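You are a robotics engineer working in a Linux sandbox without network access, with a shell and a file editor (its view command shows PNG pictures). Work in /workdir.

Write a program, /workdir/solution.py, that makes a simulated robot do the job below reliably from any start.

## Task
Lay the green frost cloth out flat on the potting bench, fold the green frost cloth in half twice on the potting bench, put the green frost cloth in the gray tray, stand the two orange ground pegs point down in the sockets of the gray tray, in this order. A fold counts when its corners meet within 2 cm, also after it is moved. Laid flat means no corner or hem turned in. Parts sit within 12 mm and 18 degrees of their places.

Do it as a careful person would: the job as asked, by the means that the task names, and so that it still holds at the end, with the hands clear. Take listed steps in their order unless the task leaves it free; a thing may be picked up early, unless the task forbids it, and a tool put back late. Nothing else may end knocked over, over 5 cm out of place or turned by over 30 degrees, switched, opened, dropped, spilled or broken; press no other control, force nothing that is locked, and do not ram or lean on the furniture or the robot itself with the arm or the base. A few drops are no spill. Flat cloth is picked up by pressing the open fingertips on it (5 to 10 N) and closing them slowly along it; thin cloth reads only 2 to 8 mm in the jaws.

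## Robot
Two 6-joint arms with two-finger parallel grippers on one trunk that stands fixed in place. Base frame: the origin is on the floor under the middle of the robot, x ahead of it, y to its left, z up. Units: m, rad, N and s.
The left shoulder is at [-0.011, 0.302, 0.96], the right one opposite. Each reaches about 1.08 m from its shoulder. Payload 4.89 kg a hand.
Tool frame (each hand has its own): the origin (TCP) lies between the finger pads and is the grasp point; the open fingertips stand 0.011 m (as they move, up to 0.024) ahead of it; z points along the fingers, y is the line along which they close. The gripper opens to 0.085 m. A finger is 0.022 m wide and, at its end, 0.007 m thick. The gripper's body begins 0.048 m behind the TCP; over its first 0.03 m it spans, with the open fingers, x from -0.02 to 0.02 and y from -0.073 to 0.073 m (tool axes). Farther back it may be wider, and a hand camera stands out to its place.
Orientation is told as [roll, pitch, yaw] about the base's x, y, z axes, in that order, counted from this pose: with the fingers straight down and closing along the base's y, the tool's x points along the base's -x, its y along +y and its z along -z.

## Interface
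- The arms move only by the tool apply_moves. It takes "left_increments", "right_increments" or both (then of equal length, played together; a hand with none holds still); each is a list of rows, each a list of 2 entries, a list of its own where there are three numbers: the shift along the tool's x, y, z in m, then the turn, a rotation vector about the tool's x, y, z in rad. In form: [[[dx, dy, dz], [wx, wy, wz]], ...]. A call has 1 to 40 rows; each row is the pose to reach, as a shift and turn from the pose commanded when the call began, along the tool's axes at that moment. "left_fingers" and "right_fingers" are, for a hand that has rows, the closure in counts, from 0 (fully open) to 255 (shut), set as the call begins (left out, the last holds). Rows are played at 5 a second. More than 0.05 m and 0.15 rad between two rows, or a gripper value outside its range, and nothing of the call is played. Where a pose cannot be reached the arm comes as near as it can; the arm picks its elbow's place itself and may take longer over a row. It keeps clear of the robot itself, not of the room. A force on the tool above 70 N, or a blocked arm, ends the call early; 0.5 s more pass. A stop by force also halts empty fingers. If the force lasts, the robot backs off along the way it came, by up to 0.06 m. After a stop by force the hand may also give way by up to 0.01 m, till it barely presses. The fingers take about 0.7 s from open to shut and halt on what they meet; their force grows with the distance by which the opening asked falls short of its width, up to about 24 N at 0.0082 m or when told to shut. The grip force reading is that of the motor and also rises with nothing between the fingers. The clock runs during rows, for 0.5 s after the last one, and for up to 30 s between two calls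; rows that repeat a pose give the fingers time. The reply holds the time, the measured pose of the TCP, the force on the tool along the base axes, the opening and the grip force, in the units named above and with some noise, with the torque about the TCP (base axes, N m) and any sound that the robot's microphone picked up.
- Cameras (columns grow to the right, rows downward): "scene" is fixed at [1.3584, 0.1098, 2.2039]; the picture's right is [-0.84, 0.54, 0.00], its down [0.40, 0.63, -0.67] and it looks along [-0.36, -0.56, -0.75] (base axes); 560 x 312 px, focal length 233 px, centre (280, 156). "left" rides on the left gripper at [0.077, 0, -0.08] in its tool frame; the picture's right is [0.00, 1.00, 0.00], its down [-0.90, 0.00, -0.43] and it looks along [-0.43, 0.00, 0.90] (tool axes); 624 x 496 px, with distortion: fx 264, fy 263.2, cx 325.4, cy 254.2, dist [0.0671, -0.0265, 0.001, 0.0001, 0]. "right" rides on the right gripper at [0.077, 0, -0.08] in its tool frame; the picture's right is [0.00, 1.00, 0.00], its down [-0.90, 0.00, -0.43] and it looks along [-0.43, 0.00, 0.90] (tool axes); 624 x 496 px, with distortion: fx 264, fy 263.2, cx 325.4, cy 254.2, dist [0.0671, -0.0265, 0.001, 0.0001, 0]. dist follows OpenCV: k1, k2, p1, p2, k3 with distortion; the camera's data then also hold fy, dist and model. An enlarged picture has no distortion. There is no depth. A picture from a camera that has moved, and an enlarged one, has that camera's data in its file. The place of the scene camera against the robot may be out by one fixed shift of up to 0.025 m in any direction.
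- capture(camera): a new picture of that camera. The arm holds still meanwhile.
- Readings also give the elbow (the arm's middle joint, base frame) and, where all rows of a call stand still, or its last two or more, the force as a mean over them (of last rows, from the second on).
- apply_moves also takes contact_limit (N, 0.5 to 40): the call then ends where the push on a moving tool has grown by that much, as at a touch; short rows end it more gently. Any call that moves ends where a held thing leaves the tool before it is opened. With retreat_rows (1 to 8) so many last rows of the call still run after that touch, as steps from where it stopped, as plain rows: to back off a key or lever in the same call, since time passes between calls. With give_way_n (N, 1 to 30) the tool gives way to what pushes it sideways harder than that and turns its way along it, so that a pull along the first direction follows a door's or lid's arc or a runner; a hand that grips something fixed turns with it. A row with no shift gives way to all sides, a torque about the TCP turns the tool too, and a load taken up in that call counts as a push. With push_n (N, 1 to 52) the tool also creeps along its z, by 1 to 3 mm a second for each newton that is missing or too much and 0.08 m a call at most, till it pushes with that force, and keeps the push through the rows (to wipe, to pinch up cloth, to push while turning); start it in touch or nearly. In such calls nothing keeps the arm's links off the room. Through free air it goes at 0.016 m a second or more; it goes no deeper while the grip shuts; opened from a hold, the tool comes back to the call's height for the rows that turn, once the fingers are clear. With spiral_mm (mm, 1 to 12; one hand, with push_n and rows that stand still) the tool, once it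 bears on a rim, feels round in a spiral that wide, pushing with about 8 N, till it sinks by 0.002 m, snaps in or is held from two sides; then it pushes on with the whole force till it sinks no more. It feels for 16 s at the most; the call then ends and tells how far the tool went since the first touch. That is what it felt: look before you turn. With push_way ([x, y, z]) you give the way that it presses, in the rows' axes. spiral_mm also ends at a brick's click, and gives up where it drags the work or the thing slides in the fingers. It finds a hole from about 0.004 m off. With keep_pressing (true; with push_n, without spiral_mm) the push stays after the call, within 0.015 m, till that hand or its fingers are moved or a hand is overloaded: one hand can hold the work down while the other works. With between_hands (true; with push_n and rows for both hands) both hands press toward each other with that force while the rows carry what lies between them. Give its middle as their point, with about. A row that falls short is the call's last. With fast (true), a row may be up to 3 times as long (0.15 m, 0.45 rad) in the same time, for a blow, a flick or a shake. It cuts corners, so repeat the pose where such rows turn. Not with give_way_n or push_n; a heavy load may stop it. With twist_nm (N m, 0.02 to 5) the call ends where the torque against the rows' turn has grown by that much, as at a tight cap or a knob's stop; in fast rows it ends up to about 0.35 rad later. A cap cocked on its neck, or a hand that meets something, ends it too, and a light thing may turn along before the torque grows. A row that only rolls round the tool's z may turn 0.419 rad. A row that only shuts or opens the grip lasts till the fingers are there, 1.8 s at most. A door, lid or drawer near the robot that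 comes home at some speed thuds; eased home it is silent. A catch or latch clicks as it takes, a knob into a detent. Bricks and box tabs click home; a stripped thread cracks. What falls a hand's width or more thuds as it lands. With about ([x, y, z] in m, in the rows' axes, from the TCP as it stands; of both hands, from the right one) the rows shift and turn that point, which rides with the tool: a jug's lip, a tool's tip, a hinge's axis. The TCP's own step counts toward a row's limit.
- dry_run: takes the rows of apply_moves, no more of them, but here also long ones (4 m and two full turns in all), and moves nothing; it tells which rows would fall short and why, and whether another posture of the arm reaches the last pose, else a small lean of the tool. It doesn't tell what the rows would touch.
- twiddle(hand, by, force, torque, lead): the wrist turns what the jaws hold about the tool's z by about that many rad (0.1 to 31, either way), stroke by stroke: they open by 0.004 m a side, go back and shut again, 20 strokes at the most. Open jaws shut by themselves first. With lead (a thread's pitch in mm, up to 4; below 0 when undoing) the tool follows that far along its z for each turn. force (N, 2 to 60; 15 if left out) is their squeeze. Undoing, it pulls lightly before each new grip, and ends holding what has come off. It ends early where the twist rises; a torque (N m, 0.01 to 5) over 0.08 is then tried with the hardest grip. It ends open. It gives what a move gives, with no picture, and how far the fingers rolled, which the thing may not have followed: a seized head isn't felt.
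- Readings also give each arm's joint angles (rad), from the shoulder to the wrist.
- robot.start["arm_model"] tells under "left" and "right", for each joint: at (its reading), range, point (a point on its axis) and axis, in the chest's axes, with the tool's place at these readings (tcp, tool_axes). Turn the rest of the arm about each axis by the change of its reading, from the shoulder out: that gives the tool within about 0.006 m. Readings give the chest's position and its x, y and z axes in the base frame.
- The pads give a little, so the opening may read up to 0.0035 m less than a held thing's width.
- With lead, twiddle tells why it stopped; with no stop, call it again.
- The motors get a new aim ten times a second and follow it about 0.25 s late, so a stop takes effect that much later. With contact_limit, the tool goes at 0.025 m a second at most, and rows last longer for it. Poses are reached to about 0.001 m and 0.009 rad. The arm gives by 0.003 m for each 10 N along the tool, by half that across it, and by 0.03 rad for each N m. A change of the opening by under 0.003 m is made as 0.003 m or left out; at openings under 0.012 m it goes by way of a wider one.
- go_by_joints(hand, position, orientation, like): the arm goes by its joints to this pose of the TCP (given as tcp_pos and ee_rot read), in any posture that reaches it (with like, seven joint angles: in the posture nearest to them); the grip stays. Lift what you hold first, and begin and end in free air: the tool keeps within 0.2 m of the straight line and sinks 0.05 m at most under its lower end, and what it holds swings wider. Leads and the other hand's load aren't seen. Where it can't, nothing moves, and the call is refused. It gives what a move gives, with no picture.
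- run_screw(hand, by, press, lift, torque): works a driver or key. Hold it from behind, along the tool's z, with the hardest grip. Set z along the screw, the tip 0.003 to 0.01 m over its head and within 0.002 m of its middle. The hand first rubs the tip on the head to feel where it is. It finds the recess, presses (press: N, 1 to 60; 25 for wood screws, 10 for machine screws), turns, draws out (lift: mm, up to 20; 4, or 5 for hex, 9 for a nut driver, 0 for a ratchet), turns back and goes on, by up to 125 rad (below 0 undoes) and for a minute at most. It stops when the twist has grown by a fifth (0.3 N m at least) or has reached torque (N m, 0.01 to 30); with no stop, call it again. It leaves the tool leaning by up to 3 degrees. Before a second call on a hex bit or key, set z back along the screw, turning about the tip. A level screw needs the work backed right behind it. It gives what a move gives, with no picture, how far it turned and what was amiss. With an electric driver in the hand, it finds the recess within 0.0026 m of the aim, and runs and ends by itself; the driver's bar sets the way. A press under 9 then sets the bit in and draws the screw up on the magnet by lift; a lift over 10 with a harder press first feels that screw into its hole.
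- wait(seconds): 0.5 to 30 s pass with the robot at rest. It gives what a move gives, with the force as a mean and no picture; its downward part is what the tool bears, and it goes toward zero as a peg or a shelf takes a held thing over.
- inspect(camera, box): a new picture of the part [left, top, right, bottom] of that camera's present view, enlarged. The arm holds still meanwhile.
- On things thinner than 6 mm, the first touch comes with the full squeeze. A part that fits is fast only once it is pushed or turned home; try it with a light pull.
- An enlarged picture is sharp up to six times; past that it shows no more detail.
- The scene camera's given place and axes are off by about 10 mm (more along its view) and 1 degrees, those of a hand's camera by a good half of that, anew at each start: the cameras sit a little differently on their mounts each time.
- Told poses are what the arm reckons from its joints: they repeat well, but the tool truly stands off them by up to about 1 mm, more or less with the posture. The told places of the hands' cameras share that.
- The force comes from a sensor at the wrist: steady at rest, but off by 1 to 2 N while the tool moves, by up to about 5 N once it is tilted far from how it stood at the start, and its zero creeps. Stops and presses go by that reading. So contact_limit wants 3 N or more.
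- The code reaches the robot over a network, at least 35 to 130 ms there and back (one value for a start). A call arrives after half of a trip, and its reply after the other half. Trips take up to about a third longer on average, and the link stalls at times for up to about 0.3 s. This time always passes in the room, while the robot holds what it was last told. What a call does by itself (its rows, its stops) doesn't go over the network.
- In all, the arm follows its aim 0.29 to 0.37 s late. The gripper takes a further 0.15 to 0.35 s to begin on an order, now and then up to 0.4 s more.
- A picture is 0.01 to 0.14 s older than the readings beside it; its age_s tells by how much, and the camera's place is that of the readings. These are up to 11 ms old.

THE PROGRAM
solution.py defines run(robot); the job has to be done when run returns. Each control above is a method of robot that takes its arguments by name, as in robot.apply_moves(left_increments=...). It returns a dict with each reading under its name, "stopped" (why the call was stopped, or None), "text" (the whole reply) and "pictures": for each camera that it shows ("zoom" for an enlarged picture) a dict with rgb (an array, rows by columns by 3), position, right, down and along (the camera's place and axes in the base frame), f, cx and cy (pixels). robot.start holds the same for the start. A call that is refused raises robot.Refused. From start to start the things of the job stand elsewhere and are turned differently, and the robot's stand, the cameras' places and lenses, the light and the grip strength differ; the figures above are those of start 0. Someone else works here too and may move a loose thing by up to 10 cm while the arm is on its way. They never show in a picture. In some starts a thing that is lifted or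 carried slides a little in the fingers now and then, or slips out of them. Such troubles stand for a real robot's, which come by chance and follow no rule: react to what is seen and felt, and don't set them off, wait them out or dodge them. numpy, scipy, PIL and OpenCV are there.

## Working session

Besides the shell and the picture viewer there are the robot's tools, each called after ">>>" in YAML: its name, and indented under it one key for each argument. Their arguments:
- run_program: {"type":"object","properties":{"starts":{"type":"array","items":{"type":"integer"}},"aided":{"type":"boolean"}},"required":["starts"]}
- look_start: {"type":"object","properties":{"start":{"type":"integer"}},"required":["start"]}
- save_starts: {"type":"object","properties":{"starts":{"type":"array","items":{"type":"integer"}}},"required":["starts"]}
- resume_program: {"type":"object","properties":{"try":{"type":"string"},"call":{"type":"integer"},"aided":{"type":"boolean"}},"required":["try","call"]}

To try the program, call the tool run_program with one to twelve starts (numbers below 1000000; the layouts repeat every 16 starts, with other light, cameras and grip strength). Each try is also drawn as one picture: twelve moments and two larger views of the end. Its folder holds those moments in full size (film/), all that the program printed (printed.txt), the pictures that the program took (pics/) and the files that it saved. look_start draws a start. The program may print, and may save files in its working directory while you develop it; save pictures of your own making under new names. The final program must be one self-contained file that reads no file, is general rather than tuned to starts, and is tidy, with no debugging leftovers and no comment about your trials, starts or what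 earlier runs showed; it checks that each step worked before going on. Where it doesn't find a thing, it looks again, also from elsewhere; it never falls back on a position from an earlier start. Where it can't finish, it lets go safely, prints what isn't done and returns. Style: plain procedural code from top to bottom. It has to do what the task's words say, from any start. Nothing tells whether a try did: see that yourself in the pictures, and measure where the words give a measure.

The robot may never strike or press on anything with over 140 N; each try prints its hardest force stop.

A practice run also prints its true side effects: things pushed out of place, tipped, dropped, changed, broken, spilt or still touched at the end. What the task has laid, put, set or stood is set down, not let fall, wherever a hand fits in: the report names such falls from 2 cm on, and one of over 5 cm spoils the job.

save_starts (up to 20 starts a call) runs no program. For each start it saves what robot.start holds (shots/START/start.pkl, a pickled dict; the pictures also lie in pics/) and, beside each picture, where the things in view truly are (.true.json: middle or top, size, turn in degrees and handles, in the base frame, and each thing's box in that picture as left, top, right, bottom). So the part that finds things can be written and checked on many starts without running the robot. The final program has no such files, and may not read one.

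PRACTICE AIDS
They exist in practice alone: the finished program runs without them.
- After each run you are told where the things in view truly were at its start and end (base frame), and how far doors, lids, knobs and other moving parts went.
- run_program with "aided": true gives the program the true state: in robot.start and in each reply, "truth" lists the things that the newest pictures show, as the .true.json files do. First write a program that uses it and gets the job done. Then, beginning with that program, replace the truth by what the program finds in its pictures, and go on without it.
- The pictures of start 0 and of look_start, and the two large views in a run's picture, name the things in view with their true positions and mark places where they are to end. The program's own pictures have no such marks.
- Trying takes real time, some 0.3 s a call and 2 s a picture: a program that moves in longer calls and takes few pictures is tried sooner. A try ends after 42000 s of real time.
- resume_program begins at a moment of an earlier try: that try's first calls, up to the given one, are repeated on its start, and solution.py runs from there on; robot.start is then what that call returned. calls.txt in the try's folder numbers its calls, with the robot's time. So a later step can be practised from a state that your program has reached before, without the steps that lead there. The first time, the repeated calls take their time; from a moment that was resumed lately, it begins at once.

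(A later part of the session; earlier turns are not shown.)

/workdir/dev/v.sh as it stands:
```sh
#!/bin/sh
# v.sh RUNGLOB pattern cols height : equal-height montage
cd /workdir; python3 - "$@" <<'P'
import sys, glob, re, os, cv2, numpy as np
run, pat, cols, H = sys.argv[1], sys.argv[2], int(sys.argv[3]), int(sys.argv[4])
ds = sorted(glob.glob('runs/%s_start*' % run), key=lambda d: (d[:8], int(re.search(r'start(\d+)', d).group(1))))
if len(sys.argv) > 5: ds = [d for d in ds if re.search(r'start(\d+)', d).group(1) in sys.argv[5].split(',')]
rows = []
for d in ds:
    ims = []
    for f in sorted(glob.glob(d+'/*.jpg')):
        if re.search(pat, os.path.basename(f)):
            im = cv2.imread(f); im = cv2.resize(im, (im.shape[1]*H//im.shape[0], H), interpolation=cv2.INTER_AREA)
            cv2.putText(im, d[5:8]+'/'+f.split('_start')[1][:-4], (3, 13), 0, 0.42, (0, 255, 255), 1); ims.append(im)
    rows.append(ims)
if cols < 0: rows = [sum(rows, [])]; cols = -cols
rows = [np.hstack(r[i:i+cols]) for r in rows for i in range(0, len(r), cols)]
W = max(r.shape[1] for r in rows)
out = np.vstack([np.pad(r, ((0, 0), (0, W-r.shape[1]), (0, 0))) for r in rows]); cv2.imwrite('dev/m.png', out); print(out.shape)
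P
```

View /workdir/dev/m.png

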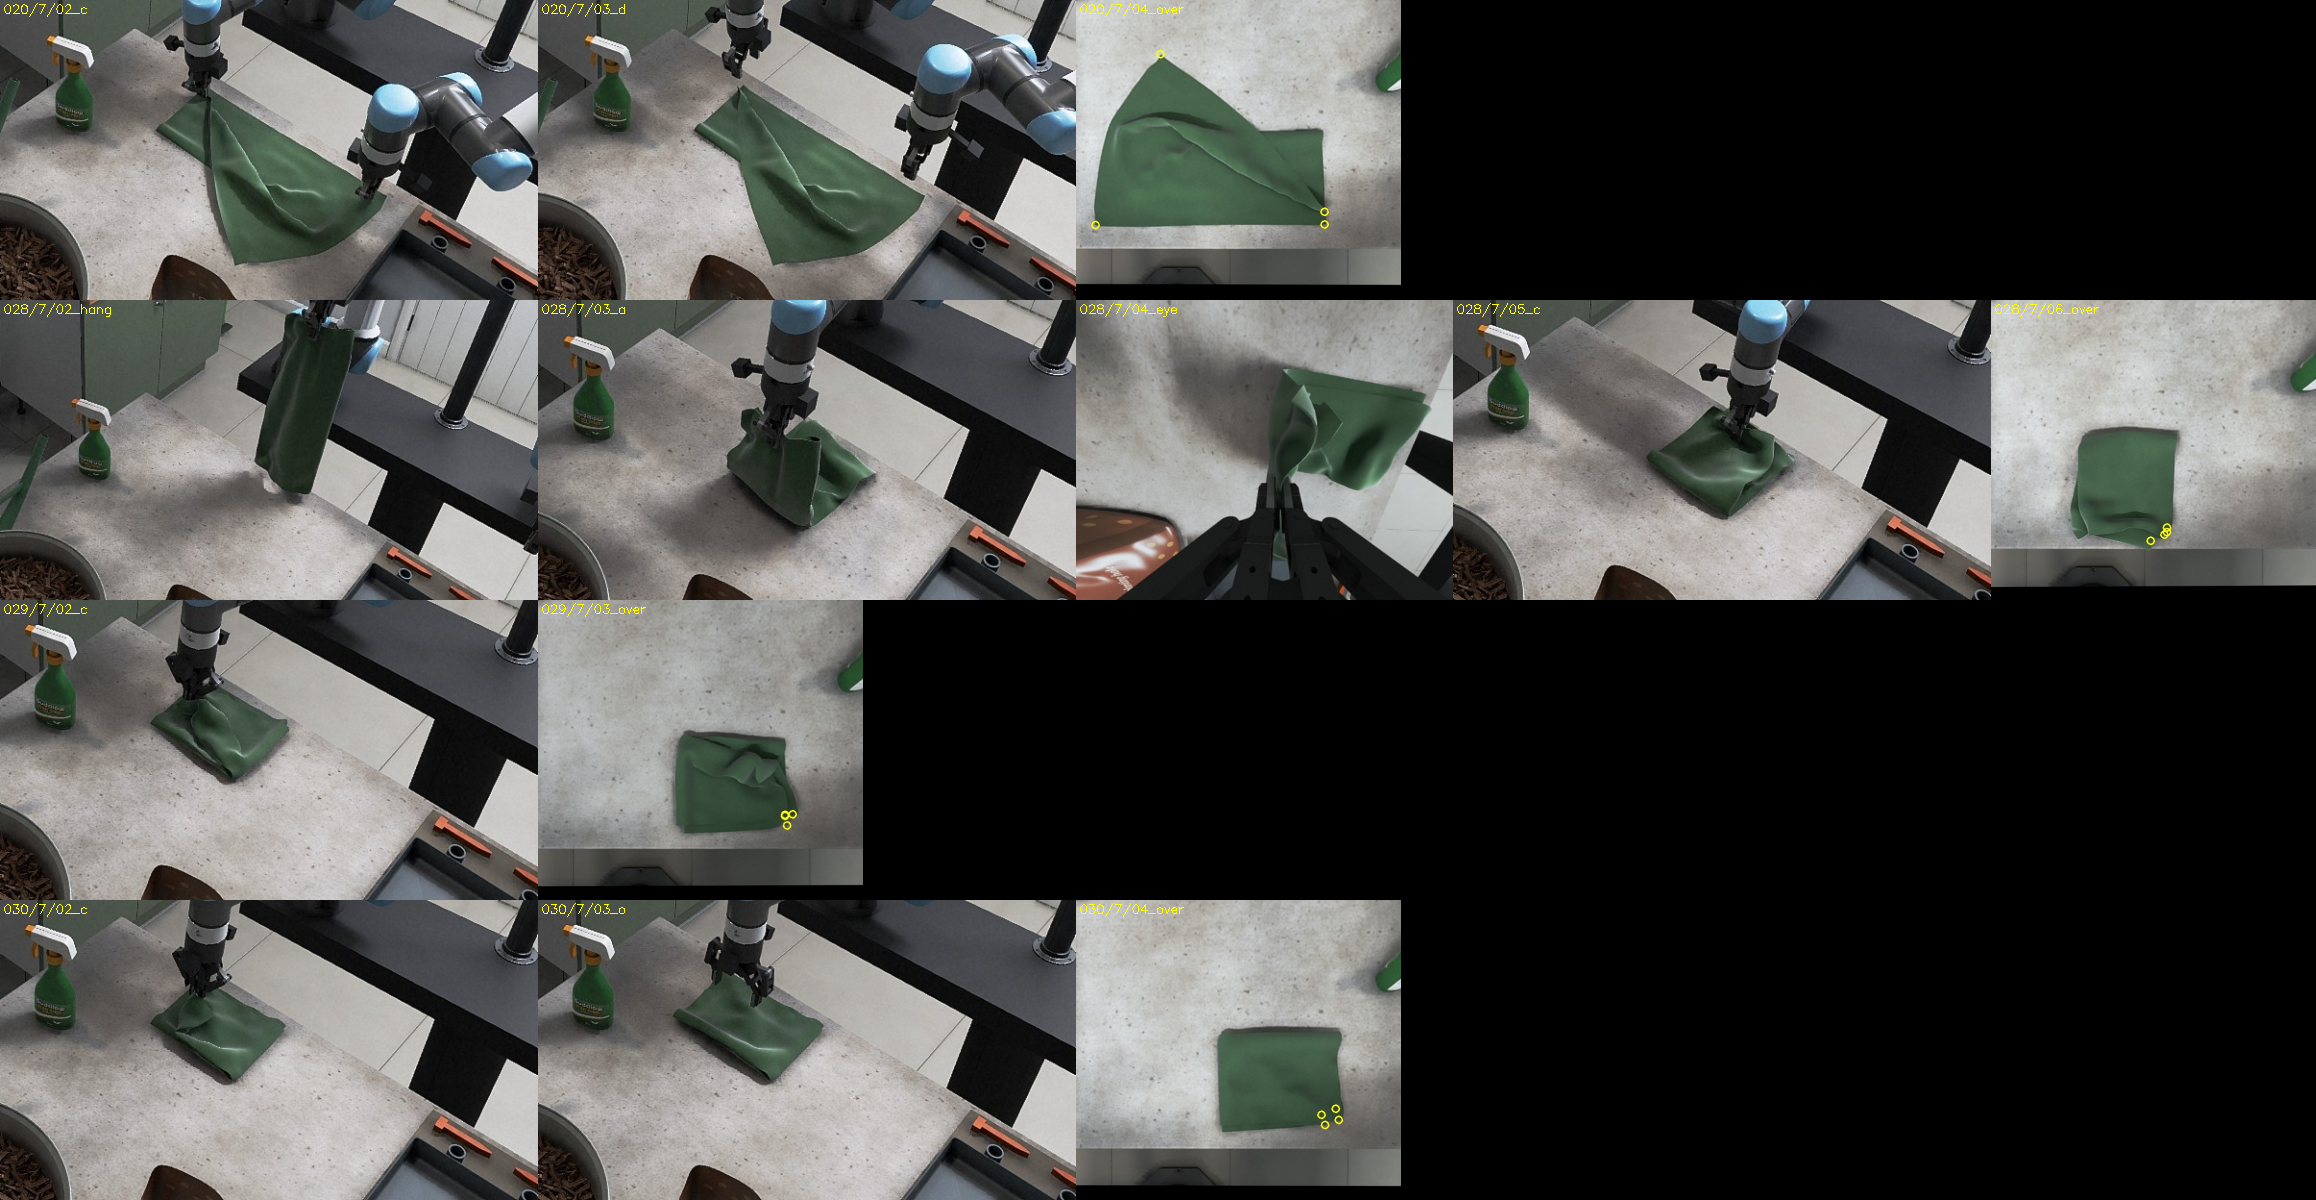

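```bash
cd /workdir
ls dev; cat dev/e6.py | head -60; ls old/006_start7 runs/006* 2>/dev/null | head -40; ls old | head -50
```

```text
cal
cal.py
core.py
dbg.py
e1.py
e10.py
e2.py
e3.py
e4.py
e5.py
e6.py
e7.py
e8.py
e9.py
exp.txt
geo.py
left.png
lib0.py
lib1.py
m.png
mk.sh
montage.py
right.png
scene.png
show.py
t1.py
t2.py
t3.py
t4.py
t5.py
v.sh
x1.py
x2.py
x3.py
x4.py
x5.py
x6.py
x7.py
x8.py
def corner(h, k, d, s=0.016, fingers=130):
    g = k[:2] + s*d
    pinch(h, g[0], g[1], ang(d), fingers=fingers)
def run(robot):
    begin(robot)
    log(os.getcwd(), list(robot.start.keys()))
    k = look('tri')
    i = 0
    d = unit(unit((k[1]-k[i])[:2]) + unit((k[3]-k[i])[:2]))
    corner('right', k[i], d)
    log(S['aim'])
    size = 0.36; z = 0.47
    go(left=[(None, None, 0.15), (0.0, -0.23, z, -0.785)], right=[(None, None, 0.15), (0.0, -0.23-size+0.07, z, 0.785 if S['aim']['right'][3] > -0.785 else -2.356)])
    span = taut(size+0.01)
    scene('sheet', 0.2)
    yl, yr = -0.25, -0.25-span+0.006
    def both(way, **kw): return go(left=[(x, yl, z) for x, z in way], right=[(x, yr, z) for x, z in way], **kw)
    both([(0.28, 0.47)], settle=2)
    scene('far', 0.2)
    both([(0.15, 0.36), (-0.225, 0.04)], step=0.03)
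    scene('laid', 0.0)
    release(['left', 'right'])
    go(left=[(None, None, 0.3), (-0.2, 0.15, 0.35, 0, 0)], fingers=0)
    k = look('flat')
runs/006_start10:
01_start.jpg
02_kite.jpg
03_tent.jpg
04_tri.jpg
05_sheet.jpg
06_flat.jpg
calls.txt
film
film.png
log.txt
pics
printed.txt
solution.py

runs/006_start11:
01_start.jpg
02_kite.jpg
03_tent.jpg
04_tri.jpg
05_sheet.jpg
06_flat.jpg
calls.txt
film
film.png
log.txt
pics
printed.txt
solution.py

runs/006_start12:
01_start.jpg
02_kite.jpg
03_tent.jpg
04_tri.jpg
05_sheet.jpg
06_flat.jpg
calls.txt
film
film.png
002_start2
003_start11
003_start2
003_start4
003_start7
004_start0
004_start1
004_start10
004_start11
004_start12
004_start2
004_start3
004_start4
004_start5
004_start6
004_start7
004_start8
005_start0
005_start1
005_start11
005_start15
005_start2
005_start4
005_start5
005_start8
005_start9
008_start7
009_start7
011_start7
012_start7
013_start7
014_start20
014_start4
```

```bash
cd /workdir && dev/v.sh '006' '.' 9 190
```

```text
(1520, 1634, 3)
```

View /workdir/dev/m.png

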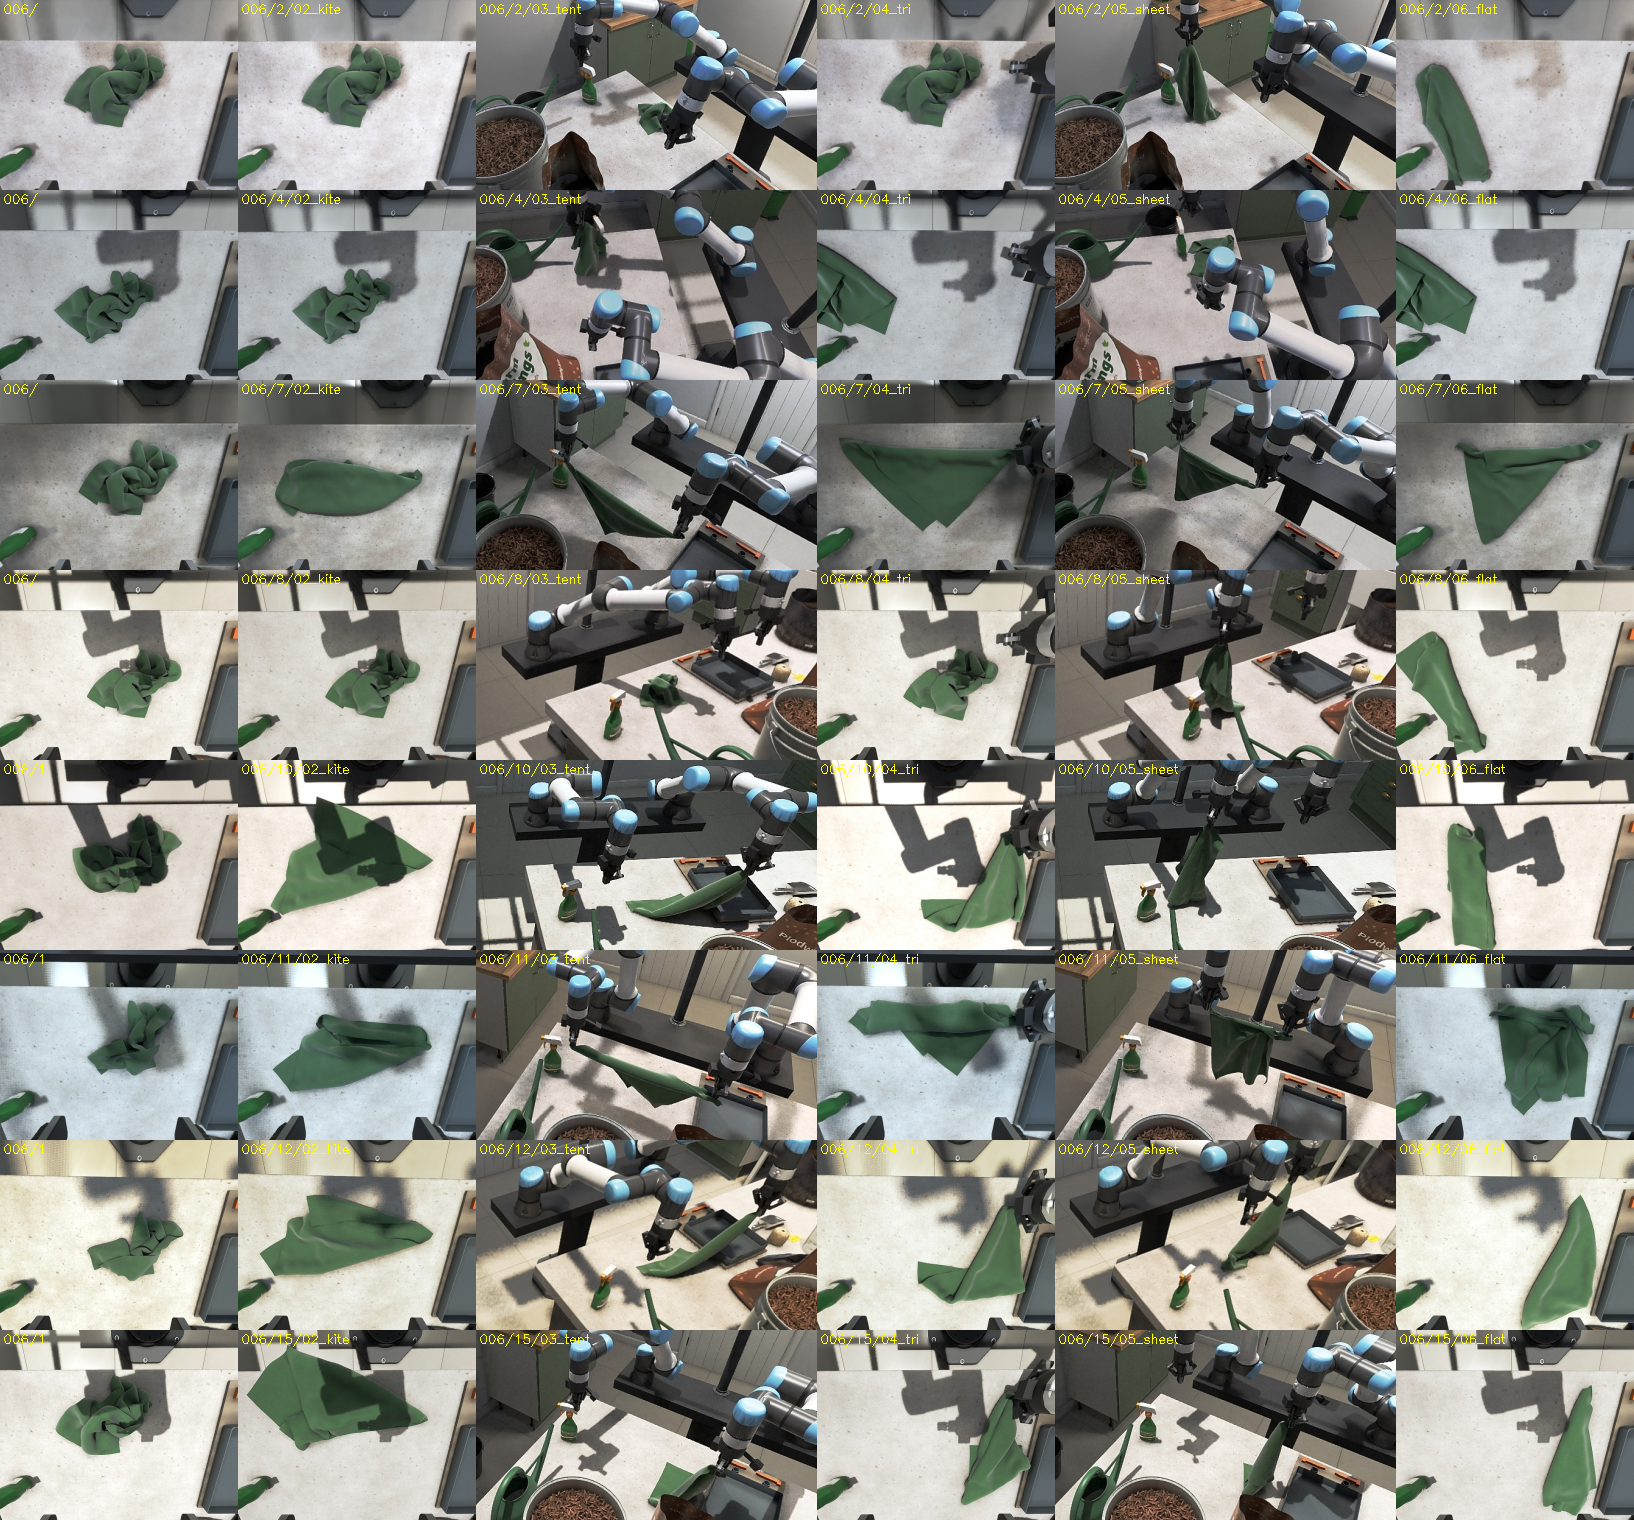

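```bash
cd /workdir; ls; ls dev; wc -l dev/*.py
```

```text
__pycache__
dev
old
pics
runs
shots
solution.py
start0
cal
cal.py
core.py
dbg.py
e1.py
e10.py
e2.py
e3.py
e4.py
e5.py
e6.py
e7.py
e8.py
e9.py
exp.txt
geo.py
left.png
lib0.py
lib1.py
m.png
mk.sh
montage.py
right.png
scene.png
show.py
t1.py
t2.py
t3.py
t4.py
t5.py
v.sh
x1.py
x2.py
x3.py
x4.py
x5.py
x6.py
x7.py
x8.py
   56 dev/cal.py
  507 dev/core.py
   65 dev/dbg.py
   23 dev/e1.py
   14 dev/e10.py
   14 dev/e2.py
   23 dev/e3.py
   32 dev/e4.py
   39 dev/e5.py
   24 dev/e6.py
   10 dev/e7.py
   33 dev/e8.py
   13 dev/e9.py
   18 dev/geo.py
   78 dev/lib0.py
  158 dev/lib1.py
   17 dev/montage.py
    9 dev/show.py
   16 dev/t1.py
   32 dev/t2.py
   14 dev/t3.py
   15 dev/t4.py
   12 dev/t5.py
   24 dev/x1.py
   48 dev/x2.py
   28 dev/x3.py
   38 dev/x4.py
   33 dev/x5.py
   18 dev/x6.py
   18 dev/x7.py
   25 dev/x8.py
 1454 total
```

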